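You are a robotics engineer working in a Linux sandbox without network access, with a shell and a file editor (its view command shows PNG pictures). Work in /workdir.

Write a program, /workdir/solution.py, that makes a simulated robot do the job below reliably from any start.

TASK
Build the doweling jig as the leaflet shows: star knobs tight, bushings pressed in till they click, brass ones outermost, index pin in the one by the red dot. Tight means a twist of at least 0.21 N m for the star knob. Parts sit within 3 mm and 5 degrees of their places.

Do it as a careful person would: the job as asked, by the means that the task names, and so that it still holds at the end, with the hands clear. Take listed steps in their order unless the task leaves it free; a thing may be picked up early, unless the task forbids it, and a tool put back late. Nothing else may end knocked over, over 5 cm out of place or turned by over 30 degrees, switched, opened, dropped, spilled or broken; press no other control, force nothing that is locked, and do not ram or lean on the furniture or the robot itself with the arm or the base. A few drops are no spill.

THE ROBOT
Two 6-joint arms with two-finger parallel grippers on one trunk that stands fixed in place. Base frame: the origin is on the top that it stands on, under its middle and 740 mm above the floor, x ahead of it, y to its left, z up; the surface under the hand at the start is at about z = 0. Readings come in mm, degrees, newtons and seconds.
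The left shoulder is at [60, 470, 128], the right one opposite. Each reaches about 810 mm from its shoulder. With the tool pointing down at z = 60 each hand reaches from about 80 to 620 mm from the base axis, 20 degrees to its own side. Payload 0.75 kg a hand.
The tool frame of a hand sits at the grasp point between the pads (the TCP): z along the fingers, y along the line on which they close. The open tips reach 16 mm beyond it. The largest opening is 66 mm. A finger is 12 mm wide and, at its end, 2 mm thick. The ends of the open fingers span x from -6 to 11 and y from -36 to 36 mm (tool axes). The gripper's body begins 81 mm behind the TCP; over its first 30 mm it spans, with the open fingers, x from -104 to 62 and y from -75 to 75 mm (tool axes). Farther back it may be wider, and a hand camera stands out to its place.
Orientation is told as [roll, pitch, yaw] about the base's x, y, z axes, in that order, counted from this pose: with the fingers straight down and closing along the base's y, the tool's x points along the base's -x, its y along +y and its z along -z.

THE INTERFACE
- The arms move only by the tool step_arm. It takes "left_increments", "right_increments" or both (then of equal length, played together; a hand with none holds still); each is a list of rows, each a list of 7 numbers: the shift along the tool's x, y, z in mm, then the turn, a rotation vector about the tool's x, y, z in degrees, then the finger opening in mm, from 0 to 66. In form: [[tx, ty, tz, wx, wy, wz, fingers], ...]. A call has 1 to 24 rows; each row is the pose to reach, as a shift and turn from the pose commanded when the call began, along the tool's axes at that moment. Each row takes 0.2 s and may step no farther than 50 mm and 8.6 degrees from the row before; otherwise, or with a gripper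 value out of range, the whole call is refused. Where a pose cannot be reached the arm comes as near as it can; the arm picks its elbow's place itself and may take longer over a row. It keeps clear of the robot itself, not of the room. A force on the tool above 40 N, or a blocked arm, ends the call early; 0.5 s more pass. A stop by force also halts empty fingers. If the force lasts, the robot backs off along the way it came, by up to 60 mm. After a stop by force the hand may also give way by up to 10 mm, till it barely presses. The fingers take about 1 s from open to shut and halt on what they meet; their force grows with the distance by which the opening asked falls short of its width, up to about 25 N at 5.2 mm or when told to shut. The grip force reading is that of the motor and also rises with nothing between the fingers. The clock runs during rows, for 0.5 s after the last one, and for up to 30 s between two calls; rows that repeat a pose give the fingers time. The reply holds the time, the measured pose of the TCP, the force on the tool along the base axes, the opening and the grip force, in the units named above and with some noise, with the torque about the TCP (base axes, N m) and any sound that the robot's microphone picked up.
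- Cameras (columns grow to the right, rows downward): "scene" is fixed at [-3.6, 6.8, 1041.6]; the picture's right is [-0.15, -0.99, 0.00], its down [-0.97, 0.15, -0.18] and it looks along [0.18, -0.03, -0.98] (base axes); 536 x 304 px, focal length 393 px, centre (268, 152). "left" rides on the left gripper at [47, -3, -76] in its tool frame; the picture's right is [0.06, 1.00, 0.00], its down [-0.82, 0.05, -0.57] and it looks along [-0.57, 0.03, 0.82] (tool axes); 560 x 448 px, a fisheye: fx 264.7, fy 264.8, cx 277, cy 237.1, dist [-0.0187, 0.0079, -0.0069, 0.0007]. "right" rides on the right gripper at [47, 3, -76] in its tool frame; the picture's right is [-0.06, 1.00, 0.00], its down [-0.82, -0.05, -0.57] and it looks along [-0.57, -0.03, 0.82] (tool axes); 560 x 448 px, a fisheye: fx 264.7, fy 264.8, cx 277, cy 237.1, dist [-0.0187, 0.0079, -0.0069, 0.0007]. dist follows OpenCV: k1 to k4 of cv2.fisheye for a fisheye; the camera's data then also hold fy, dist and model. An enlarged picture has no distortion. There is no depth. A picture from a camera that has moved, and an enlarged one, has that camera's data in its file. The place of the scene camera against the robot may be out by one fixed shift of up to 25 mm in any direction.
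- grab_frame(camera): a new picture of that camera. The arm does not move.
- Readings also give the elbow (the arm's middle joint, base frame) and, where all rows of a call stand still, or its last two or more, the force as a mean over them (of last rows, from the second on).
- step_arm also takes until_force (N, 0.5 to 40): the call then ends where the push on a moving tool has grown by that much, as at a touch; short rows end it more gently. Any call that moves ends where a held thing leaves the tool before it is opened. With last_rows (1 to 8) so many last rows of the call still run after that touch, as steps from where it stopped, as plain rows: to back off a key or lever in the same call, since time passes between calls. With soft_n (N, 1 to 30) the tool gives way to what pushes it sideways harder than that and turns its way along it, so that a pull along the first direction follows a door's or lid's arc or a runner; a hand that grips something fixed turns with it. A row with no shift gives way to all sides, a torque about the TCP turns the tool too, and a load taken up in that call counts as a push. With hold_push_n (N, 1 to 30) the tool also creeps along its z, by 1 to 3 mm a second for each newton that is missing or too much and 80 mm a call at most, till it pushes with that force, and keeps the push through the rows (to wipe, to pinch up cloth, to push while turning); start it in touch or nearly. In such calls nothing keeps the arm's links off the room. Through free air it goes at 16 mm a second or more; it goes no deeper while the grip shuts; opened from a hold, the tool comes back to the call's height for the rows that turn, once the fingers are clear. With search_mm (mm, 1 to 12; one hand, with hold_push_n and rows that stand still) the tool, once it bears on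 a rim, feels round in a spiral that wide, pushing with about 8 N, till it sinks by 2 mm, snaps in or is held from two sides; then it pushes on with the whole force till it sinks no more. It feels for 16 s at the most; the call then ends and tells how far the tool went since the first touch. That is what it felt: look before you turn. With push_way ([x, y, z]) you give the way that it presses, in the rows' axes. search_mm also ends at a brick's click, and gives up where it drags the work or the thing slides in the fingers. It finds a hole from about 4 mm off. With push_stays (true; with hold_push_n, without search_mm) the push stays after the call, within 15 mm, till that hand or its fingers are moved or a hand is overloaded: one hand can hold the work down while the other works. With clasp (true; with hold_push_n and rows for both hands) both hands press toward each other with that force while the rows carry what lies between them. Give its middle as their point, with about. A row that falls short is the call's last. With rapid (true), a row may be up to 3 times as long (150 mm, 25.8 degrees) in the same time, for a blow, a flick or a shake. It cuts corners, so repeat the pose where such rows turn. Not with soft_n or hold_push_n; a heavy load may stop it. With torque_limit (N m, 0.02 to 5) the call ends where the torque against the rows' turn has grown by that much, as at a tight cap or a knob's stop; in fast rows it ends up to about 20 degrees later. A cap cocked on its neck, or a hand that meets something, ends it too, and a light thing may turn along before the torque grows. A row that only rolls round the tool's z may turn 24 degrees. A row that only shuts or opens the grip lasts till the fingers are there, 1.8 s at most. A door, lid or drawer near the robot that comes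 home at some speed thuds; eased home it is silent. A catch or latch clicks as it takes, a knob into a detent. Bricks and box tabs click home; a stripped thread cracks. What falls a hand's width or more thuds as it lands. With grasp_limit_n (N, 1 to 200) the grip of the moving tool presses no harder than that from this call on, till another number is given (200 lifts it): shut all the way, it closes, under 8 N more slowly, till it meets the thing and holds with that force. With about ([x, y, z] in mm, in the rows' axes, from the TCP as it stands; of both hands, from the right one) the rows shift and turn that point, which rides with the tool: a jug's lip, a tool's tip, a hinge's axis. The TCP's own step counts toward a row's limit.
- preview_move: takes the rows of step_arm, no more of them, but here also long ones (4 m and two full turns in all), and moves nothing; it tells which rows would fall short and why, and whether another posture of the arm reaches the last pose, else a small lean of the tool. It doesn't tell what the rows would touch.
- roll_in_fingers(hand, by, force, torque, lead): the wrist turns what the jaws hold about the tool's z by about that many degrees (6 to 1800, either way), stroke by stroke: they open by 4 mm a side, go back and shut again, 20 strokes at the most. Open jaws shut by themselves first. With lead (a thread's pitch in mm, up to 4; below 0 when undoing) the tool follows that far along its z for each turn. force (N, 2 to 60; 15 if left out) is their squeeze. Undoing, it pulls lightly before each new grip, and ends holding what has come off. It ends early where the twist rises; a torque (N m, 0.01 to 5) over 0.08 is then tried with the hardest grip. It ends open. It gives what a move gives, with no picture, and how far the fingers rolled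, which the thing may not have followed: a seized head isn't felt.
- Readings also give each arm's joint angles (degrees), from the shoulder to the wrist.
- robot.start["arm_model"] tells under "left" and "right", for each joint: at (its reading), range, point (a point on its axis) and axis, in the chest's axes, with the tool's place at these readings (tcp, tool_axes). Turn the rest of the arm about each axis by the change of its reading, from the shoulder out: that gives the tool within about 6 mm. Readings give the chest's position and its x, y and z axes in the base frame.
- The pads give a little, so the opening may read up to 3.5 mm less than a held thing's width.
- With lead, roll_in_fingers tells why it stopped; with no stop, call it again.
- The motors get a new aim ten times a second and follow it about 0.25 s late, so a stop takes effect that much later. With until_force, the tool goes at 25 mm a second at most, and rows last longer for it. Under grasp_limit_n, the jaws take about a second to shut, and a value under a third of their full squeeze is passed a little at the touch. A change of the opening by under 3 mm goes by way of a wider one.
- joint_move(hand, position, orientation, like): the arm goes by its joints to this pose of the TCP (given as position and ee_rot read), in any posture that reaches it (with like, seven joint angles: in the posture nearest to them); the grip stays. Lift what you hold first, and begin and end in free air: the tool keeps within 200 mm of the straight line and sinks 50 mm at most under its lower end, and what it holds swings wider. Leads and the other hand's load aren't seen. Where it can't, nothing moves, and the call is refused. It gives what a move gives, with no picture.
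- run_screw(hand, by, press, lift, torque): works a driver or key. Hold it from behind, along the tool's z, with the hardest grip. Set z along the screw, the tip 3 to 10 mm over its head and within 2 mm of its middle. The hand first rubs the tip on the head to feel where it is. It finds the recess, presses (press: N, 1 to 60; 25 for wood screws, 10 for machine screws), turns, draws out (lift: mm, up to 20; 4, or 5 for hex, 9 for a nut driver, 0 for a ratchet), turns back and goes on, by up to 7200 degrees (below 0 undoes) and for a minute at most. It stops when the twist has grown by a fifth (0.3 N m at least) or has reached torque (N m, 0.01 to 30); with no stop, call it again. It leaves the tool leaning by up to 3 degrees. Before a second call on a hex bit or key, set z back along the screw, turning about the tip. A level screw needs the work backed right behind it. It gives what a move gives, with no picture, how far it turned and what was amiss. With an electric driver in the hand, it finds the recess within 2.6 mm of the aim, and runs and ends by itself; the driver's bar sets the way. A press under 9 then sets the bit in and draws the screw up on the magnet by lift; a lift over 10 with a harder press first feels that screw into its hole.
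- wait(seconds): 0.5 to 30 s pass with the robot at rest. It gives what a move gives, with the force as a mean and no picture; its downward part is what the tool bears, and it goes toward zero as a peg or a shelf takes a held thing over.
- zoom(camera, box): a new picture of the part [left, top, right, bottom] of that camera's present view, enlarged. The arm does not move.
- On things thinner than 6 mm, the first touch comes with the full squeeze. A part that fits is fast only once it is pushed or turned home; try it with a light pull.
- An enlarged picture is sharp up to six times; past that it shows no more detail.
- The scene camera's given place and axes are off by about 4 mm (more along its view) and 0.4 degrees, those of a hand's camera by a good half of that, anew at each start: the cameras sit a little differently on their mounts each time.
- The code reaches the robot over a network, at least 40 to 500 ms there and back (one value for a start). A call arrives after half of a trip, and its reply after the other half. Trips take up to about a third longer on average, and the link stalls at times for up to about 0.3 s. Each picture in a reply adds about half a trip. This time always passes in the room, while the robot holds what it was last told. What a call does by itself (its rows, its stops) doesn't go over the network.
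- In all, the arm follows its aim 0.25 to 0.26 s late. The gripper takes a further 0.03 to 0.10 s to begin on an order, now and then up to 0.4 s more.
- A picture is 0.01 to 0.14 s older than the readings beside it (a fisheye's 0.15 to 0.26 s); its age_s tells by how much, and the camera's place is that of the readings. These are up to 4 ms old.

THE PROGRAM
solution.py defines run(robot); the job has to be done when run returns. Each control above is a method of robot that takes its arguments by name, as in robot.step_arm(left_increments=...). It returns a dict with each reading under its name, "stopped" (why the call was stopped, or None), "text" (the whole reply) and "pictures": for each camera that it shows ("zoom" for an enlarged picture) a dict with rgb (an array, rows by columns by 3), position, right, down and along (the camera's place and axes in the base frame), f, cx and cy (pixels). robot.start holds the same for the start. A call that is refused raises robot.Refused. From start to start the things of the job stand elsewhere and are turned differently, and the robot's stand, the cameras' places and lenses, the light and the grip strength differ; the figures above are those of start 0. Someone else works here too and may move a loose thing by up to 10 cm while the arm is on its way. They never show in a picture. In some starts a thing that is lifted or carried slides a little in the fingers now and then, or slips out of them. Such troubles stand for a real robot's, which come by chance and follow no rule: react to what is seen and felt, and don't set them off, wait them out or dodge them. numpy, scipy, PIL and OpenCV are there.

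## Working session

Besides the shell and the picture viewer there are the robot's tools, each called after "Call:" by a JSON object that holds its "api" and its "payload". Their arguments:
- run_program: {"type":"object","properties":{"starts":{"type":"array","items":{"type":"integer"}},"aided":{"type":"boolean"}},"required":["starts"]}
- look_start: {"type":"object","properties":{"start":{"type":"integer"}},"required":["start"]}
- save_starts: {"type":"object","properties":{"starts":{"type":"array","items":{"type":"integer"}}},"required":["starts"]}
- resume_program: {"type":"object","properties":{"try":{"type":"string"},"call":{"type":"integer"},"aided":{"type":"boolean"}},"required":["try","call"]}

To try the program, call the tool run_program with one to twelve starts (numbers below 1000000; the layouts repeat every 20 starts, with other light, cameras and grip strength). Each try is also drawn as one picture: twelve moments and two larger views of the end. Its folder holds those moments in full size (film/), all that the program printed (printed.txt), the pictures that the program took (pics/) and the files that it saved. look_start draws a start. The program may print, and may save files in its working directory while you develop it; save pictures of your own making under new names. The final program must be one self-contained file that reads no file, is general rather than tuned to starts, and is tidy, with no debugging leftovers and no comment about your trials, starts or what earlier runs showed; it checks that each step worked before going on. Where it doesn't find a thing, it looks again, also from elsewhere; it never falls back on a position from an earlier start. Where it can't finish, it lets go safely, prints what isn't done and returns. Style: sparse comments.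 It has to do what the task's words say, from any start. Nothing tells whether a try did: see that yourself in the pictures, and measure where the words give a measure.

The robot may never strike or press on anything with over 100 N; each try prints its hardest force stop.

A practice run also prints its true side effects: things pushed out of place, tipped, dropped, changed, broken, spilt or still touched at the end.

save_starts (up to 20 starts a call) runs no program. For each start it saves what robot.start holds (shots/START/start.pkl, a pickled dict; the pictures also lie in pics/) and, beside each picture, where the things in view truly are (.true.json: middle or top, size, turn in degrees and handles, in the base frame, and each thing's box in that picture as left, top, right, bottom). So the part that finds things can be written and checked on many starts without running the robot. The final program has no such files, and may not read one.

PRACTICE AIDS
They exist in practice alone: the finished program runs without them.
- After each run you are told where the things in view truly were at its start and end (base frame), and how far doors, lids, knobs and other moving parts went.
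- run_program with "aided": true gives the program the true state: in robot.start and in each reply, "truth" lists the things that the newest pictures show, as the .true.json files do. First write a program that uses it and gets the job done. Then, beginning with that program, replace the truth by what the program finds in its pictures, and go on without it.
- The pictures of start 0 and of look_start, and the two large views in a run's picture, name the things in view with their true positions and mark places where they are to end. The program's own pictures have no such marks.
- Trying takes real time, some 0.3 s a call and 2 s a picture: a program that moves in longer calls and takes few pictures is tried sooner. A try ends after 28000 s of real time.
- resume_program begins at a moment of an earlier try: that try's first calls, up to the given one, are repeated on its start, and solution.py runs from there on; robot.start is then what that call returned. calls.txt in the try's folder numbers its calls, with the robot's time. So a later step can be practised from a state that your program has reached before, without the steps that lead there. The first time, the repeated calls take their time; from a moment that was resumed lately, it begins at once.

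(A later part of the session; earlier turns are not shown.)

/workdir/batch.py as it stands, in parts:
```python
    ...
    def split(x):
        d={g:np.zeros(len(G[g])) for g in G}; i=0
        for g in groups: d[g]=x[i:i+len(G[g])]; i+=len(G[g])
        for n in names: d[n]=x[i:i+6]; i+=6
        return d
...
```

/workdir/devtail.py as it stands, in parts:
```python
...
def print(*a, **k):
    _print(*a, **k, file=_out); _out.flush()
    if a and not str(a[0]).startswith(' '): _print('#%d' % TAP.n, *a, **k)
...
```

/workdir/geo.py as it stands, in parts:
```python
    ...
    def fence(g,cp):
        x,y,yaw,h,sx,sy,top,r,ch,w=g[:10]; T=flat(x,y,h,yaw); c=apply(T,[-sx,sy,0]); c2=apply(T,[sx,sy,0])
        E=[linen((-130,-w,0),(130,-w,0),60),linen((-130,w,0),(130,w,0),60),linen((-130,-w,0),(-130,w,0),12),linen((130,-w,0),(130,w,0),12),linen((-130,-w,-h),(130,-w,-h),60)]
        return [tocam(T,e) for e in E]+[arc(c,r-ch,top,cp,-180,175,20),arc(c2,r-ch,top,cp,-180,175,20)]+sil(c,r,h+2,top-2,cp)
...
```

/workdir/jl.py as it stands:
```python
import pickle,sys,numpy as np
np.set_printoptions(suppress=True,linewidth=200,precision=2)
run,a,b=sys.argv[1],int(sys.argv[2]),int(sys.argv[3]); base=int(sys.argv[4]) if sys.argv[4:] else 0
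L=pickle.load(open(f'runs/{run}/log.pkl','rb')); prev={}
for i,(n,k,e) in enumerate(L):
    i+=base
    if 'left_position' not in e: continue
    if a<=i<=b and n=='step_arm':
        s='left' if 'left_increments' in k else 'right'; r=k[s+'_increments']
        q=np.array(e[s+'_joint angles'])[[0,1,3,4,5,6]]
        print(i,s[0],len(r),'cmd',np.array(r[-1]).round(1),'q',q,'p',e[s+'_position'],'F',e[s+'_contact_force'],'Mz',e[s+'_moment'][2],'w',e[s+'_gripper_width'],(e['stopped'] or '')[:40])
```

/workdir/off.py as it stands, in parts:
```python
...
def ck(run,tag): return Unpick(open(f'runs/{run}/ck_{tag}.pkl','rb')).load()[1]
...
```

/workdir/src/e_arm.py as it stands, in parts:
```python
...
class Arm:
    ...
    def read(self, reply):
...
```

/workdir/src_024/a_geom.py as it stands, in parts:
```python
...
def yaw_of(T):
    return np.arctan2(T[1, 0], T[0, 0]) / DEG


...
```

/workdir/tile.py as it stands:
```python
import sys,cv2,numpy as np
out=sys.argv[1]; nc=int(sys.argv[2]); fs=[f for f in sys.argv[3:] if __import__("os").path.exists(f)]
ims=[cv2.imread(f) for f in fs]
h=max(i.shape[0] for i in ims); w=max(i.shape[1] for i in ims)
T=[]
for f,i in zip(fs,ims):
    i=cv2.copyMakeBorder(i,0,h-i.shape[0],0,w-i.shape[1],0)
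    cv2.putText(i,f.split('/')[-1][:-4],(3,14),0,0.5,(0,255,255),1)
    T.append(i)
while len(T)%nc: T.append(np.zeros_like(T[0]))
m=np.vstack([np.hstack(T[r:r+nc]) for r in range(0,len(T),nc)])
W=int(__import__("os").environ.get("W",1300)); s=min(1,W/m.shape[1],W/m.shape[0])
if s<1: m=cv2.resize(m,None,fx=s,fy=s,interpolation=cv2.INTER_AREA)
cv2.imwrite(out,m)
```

```bash
cd /workdir; R=runs/029_start168; ls $R | grep -E "fit0(0[67]|1[0-2]|18|19|20|21)" | tr '\n' ' '; W=1600 python tile.py view/a.png 4 $R/fit0068.jpg $R/fit0079.jpg $R/fit0112.jpg $R/fit0130.jpg $R/fit0184.jpg $R/fit0186.jpg $R/fit0192.jpg $R/fit0196.jpg $R/fit0202.jpg $R/fit0208.jpg $R/fit0212.jpg $R/fit0216.jpg; sed -n 66,72p $R/calls.txt
```

```text
fit0065.jpg fit0068.jpg fit0070.jpg fit0079.jpg fit0101.jpg fit0103.jpg fit0109.jpg fit0112.jpg fit0116.jpg fit0120.jpg fit0122.jpg fit0124.jpg fit0126.jpg fit0128.jpg fit0180.jpg fit0184.jpg fit0186.jpg fit0192.jpg fit0194.jpg fit0196.jpg fit0202.jpg fit0207.jpg fit0208.jpg fit0211.jpg fit0212.jpg fit0216.jpg 66 153.3 s step_arm
67 157.2 s step_arm
68 157.5 s grab_frame
69 160.6 s step_arm
70 161.0 s grab_frame
71 162.4 s wait
72 166.8 s step_arm
```

View /workdir/view/a.png

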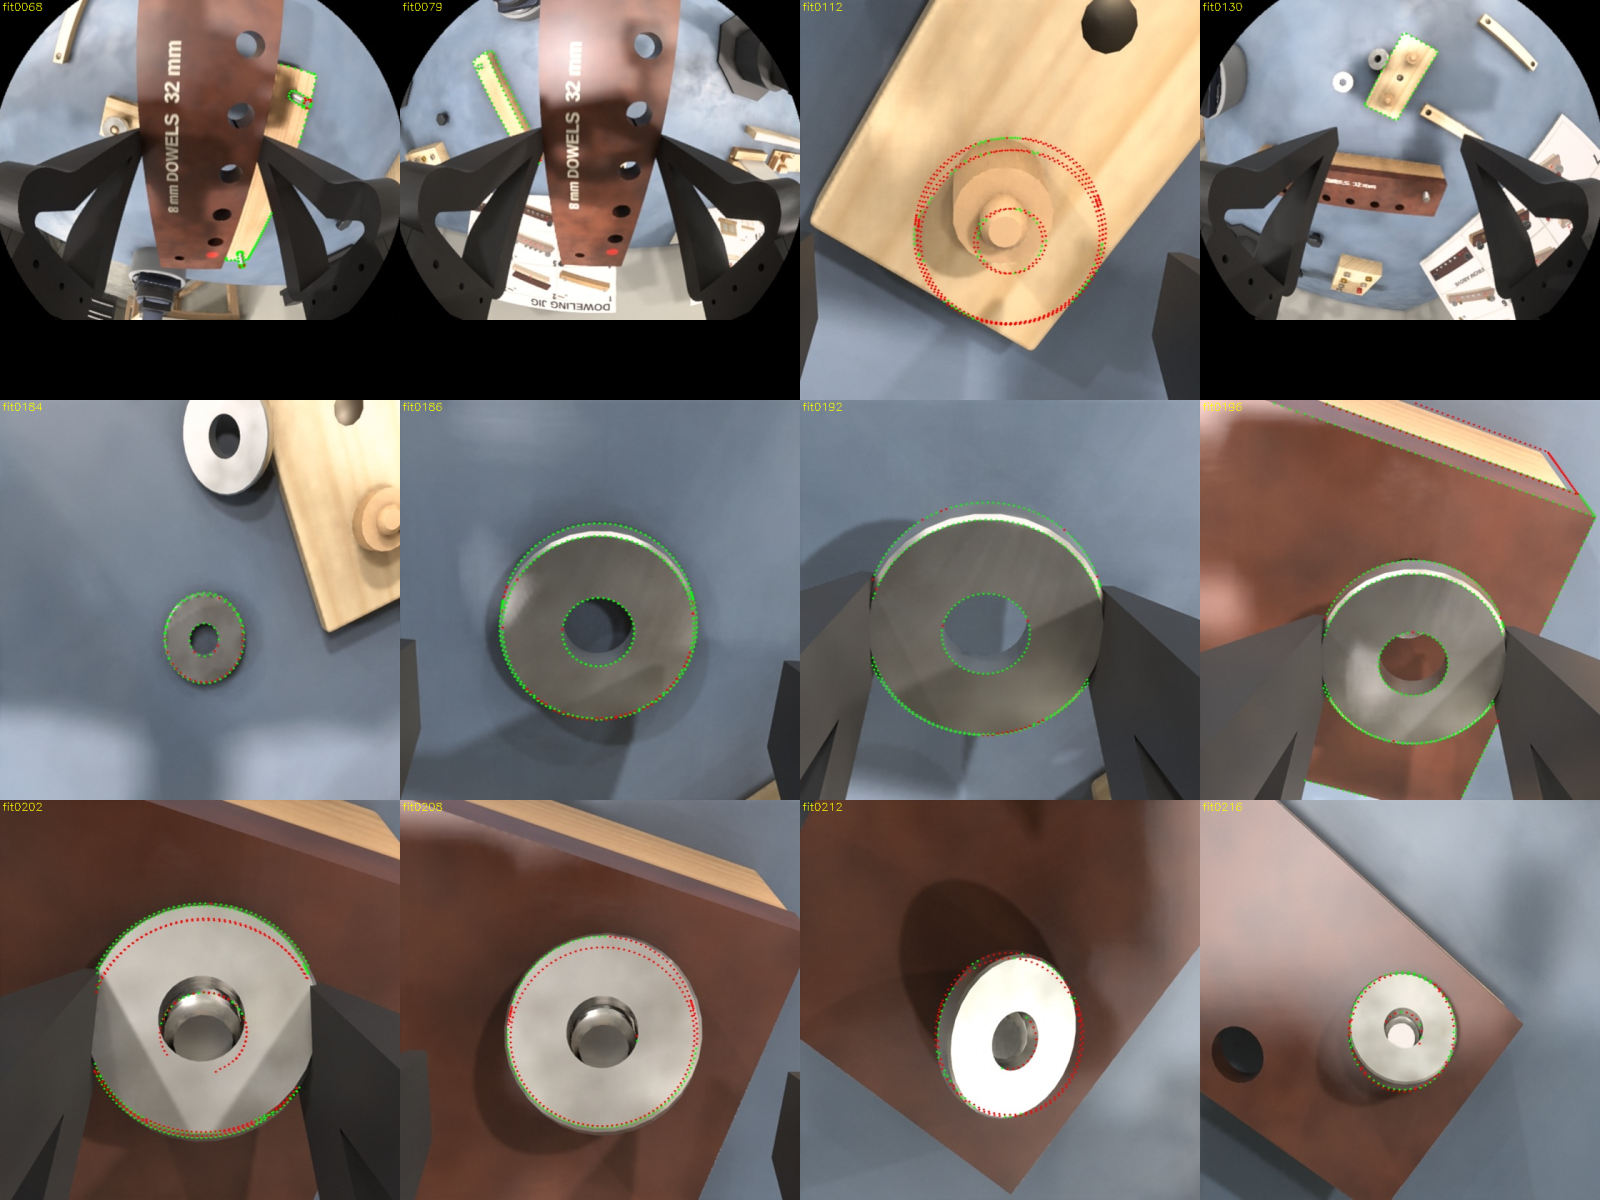

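```bash
cd /workdir; sed -n '98,135p' runs/029_start165/detail.txt | cut -c1-170; R=runs/029_start165; ls $R | grep -E "fit00[4-9]" | tr '\n' ' '; sed -n 44,62p $R/calls.txt | tr '\n' ';'; sed -n '148,175p' runs/029_start166/detail.txt | cut -c1-170
```

```text
  #43 trial star knob q0.81 n139 s9
  found [('bushing', [216, -244, 36]), ('fence', [235, 59, 30]), ('plate', [235, 377, 23]), ('washer ', [145, 281, 10]), ('index p', [324, -200, 47]), ('washer', [145, 25
 == step 1 lay_fence call 43 t 93
   site 4463 [202.  16.] -30 cost 77 low 32 high 109 left 560 right 542
  #45 match fence ok  q0.86 n188 s4 / q0.94 n188 s1 [0.6 1.5 0.8]
Trying again: the fingers did not get round the fence.
   site 4463 [202.  16.] -30 cost 77 low 32 high 109 left 560 right 542
  #52 match fence ok  q0.89 n186 s1 [ 0.2 -0.2  0.3]
Trying again: the fingers did not get round the fence.
   site 4463 [202.  16.] -30 cost 77 low 32 high 109 left 560 right 542
  #59 match fence ok  q0.86 n180 s0 / q0.86 n180 s0 [-0.  -0.2  0.1]
Trying again: the fingers did not get round the fence.
   site 4463 [202.  16.] -30 cost 77 low 32 high 109 left 560 right 542
  #67 match fence ok  q0.93 n182 s1 [-0.1  0.1  0.3]
  #73 match fence ok  q0.84 n222 s0 / q0.87 n221 s0 [ 0.6  0.1 -0.2] grip [ 2.8 -0.1 -6.3] tilt 0.1
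  #75 match fence ok  q0.81 n222 s0 / q0.85 n221 s1 [ 0.1 -0.   0. ] grip [ 2.8 -0.1 -6.3] tilt 0.3
  #80 match fence ok  q0.85 n177 s0 / q0.85 n177 s0 [-0.1 -0.2  0.3]
 == step 2 fit_plate call 80 t 162
  #84 match plate ok  q0.97 n234 s4 [ 0.2 -0.5  1.1]
  #84 trial plate q0.99 n234 s0
  #84 trial plate q0.60 n250 s0
  #90 match plate ok  q1.00 n272 s1 [ 0.7 -0.5  0.2] grip [4.4 0.2 6.1] tilt 1.0
  #92 match fence ok  q0.92 n198 s2 [-0.4 -1.3 -0.4]
  #94 match fence ok  q0.80 n36 s0 / q1.00 n28 s3 [ 5.6 -3.1  0. ]
  #96 match plate ok  q0.98 n272 s0 [-0.  0. -0.] grip [4.4 0.3 6.1] tilt 1.1
  #98 match plate ok  q0.96 n272 s0 [-0.  0. -0.] grip [4.4 0.3 6.1] tilt 1.1
  #101 aimed [ 0.1 -0.9  4.9] [0.5 0.  0.2] F [-1.5  6.6 -4.8] w 57.4
  #102 dipped [ 0.3 -1.2  0.6] [0.2 0.4 0.1] F [-1.1  3.8  8.5] w 57.4
  #103 wiggled [ 0.2 -0.4  0.5] [-0.1  0.5  0.2] F [-0.3  0.   8.9] w 57.4
  #104 wiggled [0.1 0.2 0.3] [-0.3  0.6  0.2] F [ 2.4 -6.8 14.3] w 57.4
Trying again: the plate did not go in.
  #108 match fence ok  q0.67 n148 s12 / q0.91 n151 s3 [-5.9  2.9 -0.2]
  #110 match fence ok  q0.87 n46 s0 / q0.83 n46 s0 [ 0.2  0.  -0. ]
  #112 match plate ok  q0.97 n272 s1 [-0.   0.   0.1] grip [4.5 0.3 6.1] tilt 1.0
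  #114 match plate ok  q0.96 n272 s0 [-0.  0.  0.] grip [4.5 0.3 6.1] tilt 1.0
  #116 aimed [ 0.6 -0.3  4.6] [-0.3 -0.5  0.1] F [  2.3 -10.6  -0.9] w 57.4
  #117 dipped [-0.5  2.6 -5.7] [-1.2  0.5  0.1] F [-3.2  8.9 -1.9] w 57.4
  #118 down [-1.   1.4  0.4] [-0.3  0.3  0.1] F [-0.1  0.4  7.7] w 57.4
fit0041.jpg fit0043.jpg fit0045.jpg fit0052.jpg fit0059.jpg fit0067.jpg fit0073.jpg fit0075.jpg fit0080.jpg fit0084.jpg fit0090.jpg fit0092.jpg fit0094.jpg fit0096.jpg fit0098.jpg 44 100.0 s step_arm;45 100.0 s grab_frame;46 102.0 s step_arm;47 104.6 s step_arm;48 105.8 s step_arm;49 106.9 s wait;50 108.9 s step_arm;51 111.8 s step_arm;52 111.9 s grab_frame;53 113.8 s step_arm;54 116.3 s step_arm;55 118.9 s step_arm;56 120.0 s wait;57 122.0 s step_arm;58 124.9 s step_arm;59 124.9 s grab_frame;60 127.1 s step_arm;61 129.7 s step_arm;62 132.3 s step_arm;  #149 aimed [-0.1  0.2  3.4] [-0.1  0.2 -0.2] F [-4.4 -8.  -2.1] w 28.8
  #150 dipped [ 0.1  0.7 -1. ] [-0.2 -0.1 -0.2] F [ -5.4 -10.1   6.2] w 28.8
  #151 match star knob ok  q0.91 n244 s0 [-0. -0.  0.] grip [-0.2  0.  -1. ] tilt 0.5
   pull 4.3 rose 1.28 stayed 1.07 n 7528
Trying again: the star knob did not take the thread.
INJECT offset [1.  2.4 0. ]
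  #161 match plate ok  q0.88 n254 s2 / q0.88 n254 s1 [0.1 0.6 0.2]
  #163 match star knob ok  q0.90 n243 s0 [0. 0. 0.] grip [-0.2  0.1 -1. ] tilt 0.5
  #163 match plate ok  q0.66 n197 s9 [ 0.3 -0.5 -0.4]
  #166 aimed [0.7 1.3 6.9] [ 0.2  0.9 -0.2] F [ 1.4  2.8 -0.9] w 28.8
  #167 dipped [-0.   0.2 -1.1] [-0.1  0.  -0.2] F [0.6 0.  7.8] w 28.8
  #168 match star knob ok  q0.90 n243 s0 [0. 0. 0.] grip [-0.2  0.  -1. ] tilt 0.6
   pull 5.1 rose 2.39 stayed 0.72 n 7976
Trying again: the star knob did not take the thread.
INJECT offset [0. 0. 0.]
  #178 match plate BAD q0.12 n251 s3 / q0.20 n254 s2 [0. 0. 0.]
Trying again: the plate is not where it was.
  #182 trial plate q0.84 n182 s0
  #182 trial plate q0.53 n183 s0
INJECT offset [ 0. -0.  0.]
  #184 match plate ok  q0.85 n131 s2 / q0.85 n131 s0 [-0.4  0.9  0.2]
  #186 match star knob ok  q0.47 n227 s11 / q0.85 n228 s1 [-0.8 -0.7 -0.3] grip [-1.3  0.1 -0.7] tilt 2.8
  #186 match plate ok  q0.82 n122 s5 [-0.3 -0.2 -0.4]
  #189 aimed [0.6 0.3 3.8] [0.1 0.6 0.3] F [-4.3 -8.8 -3.6] w 28.8
  #190 dipped [ 0.6 -0.5 -1. ] [-0.  -0.2  0.1] F [ -8.8 -16.4   4.9] w 28.8
  #191 match star knob ok  q0.84 n255 s11 / q0.85 n254 s0 [-0.  -0.1 -0.2] grip [-1.4  0.2 -0.5] tilt 3.2
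   pull 2.6 rose 1.09 stayed 1.97 n 6083
   stroke 318 [316.7  -8.1  71.5] twist 0.06 [ -7.8 -16.8   3.6]
```

```bash
cd /workdir; R=runs/029_start165; W=1600 python tile.py view/a.png 3 $R/fit0045.jpg $R/fit0092.jpg $R/fit0094.jpg $R/fit0110.jpg runs/029_start168/fit0070.jpg runs/029_start168/fit0099.jpg; python jl.py 029_start165 44 66 | cut -c1-200; cat > /tmp/q.py <<'E'
exec(open('/workdir/off.py').read())
import re
run='029_start166'
for f in sorted(glob.glob(f'runs/{run}/ck_*.pkl'),key=lambda f:int(re.findall(r'ck_(\d+)',f)[0])):
    tag=f.split('ck_')[1][:-4]; j=ck(run,tag)
    if j.fence in j.belief.value: print(tag,j.fence.T[:3,3],round(yaw_of(j.fence.T),1))
E
python /tmp/q.py
```

```text
44 r 19 cmd [-179.6 -263.1   88.9   -0.     0.4   43.9   52.8] q [71.7 45.9 50.2  1.7 84.3 16. ] p [228.7, 57.9, 62.7] F [0.1, 1.8, 4.1] Mz 0.04 w 52.8 
46 r 6 cmd [-5.1 -3.4 32.2  0.1 -0.8  0.7 52.8] q [71.4 48.2 52.2  1.5 79.7 16.1] p [233.3, 60.6, 29.3] F [1.7, 5.6, 3.2] Mz 0.05 w 52.8 
47 r 10 cmd [-1.3  2.3 -7.3 -0.4 -0.5 -0.1 52.8] q [71.4 48.2 51.5  1.7 80.3 16.2] p [232.8, 61.6, 32.8] F [-4.9, -14.5, 0.0] Mz -0.03 w 52.8 
48 r 3 cmd [ 2.4 -1.1 14.1  0.4  1.4  0.  52.8] q [71.4 49.2 51.5  1.6 79.9 16.2] p [232.7, 61.2, 23.3] F [-3.9, -8.0, 2.5] Mz -0.03 w 52.8 
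50 r 7 cmd [ -3.    2.1 -47.2  -0.5  -2.2  -0.2  52.8] q [71.4 48.5 48.   1.5 84.  16.3] p [234.2, 63.0, 48.9] F [0.6, 2.9, -6.6] Mz -0.04 w 52.8 
51 r 4 cmd [  4.3  -1.1 -11.4   0.1   0.2  -0.3  52.8] q [71.4 47.  47.9  1.6 85.8 15.8] p [232.7, 59.2, 64.0] F [3.7, 13.5, -3.6] Mz 0.0 w 52.8 
53 r 6 cmd [ 1.4 -2.  55.3  0.4  1.2  0.5 52.8] q [71.4 47.7 53.6  1.6 78.8 16. ] p [232.5, 58.8, 27.4] F [-1.8, -6.8, 1.7] Mz 0.06 w 52.8 
54 r 10 cmd [-2.3  0.7 -6.3 -0.4 -1.1 -0.2 52.8] q [71.4 47.7 53.3  1.5 78.3 15.9] p [233.7, 61.1, 28.7] F [1.9, 8.0, 2.3] Mz -0.02 w 52.8 
55 r 10 cmd [ 1.4  0.2 -0.  -0.1  0.4  0.2 52.8] q [71.4 47.7 54.   1.8 78.1 15.9] p [231.8, 59.0, 25.2] F [1.3, 2.1, -0.2] Mz -0.02 w 52.8 
57 r 7 cmd [ -2.2   1.7 -42.6  -0.4  -1.3  -0.1  52.8] q [71.3 46.9 49.7  1.8 83.4 15.9] p [232.7, 60.4, 55.0] F [1.0, 2.1, -6.8] Mz 0.02 w 52.8 
58 r 4 cmd [ -1.1  -0.  -13.5   0.3   0.1   0.1  52.8] q [71.3 46.8 47.   1.8 86.1 15.9] p [233.5, 61.9, 71.0] F [1.2, 5.5, -5.7] Mz -0.03 w 52.8 
60 r 7 cmd [ 6.4 -2.  60.4  0.6  2.1  0.  52.8] q [71.4 47.8 53.1  1.5 79.3 16.1] p [232.6, 58.8, 29.1] F [-2.0, -5.3, 2.2] Mz 0.03 w 52.8 
61 r 10 cmd [-2.5  0.1 -7.5 -0.4 -0.9 -0.1 52.8] q [71.4 47.8 52.5  1.5 79.6 16.1] p [233.5, 60.0, 31.8] F [-0.5, -1.0, 1.1] Mz 0.02 w 52.8 
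62 r 10 cmd [-0.1  0.8 -0.  -0.2 -0.  -0.1 52.8] q [71.4 47.8 52.7  1.8 79.3 15.9] p [232.6, 60.9, 31.0] F [0.9, 5.5, 1.5] Mz 0.01 w 52.8 
63 r 2 cmd [ 2.1 -1.  12.   0.3  1.2  0.  52.8] q [71.4 48.5 52.7  1.8 79.2 15.9] p [232.3, 59.9, 24.4] F [-3.5, -11.4, 0.7] Mz 0.0 w 52.8 
65 r 7 cmd [ -2.3   2.  -47.9  -0.4  -1.8  -0.2  52.8] q [71.3 47.5 49.4  1.7 83.8 16. ] p [232.7, 59.5, 50.9] F [1.2, 3.8, -6.1] Mz 0.02 w 52.8 
66 r 4 cmd [  0.    1.  -15.2   0.1  -0.6  -0.1  52.8] q [71.3 46.7 47.4  1.7 86.1 16.1] p [233.0, 60.2, 69.5] F [0.5, 1.5, -6.7] Mz 0.01 w 52.8 
46 [ 347.02 -110.     30.03] 98.7
61 [210.44 -47.12  30.03] 19.6
89 [210.43 -48.15  29.98] 19.7
111 [210.81 -48.19  29.98] 19.8
130 [210.83 -46.86  29.95] 19.4
157_r [211.47 -46.3   29.95] 19.5
174_r [211.54 -46.22  29.94] 19.5
178_r [211.54 -46.22  29.94] 19.5
230 [254.29 -98.25  29.44] 55.5
266_r [254.73 -98.4   29.53] 55.6
```

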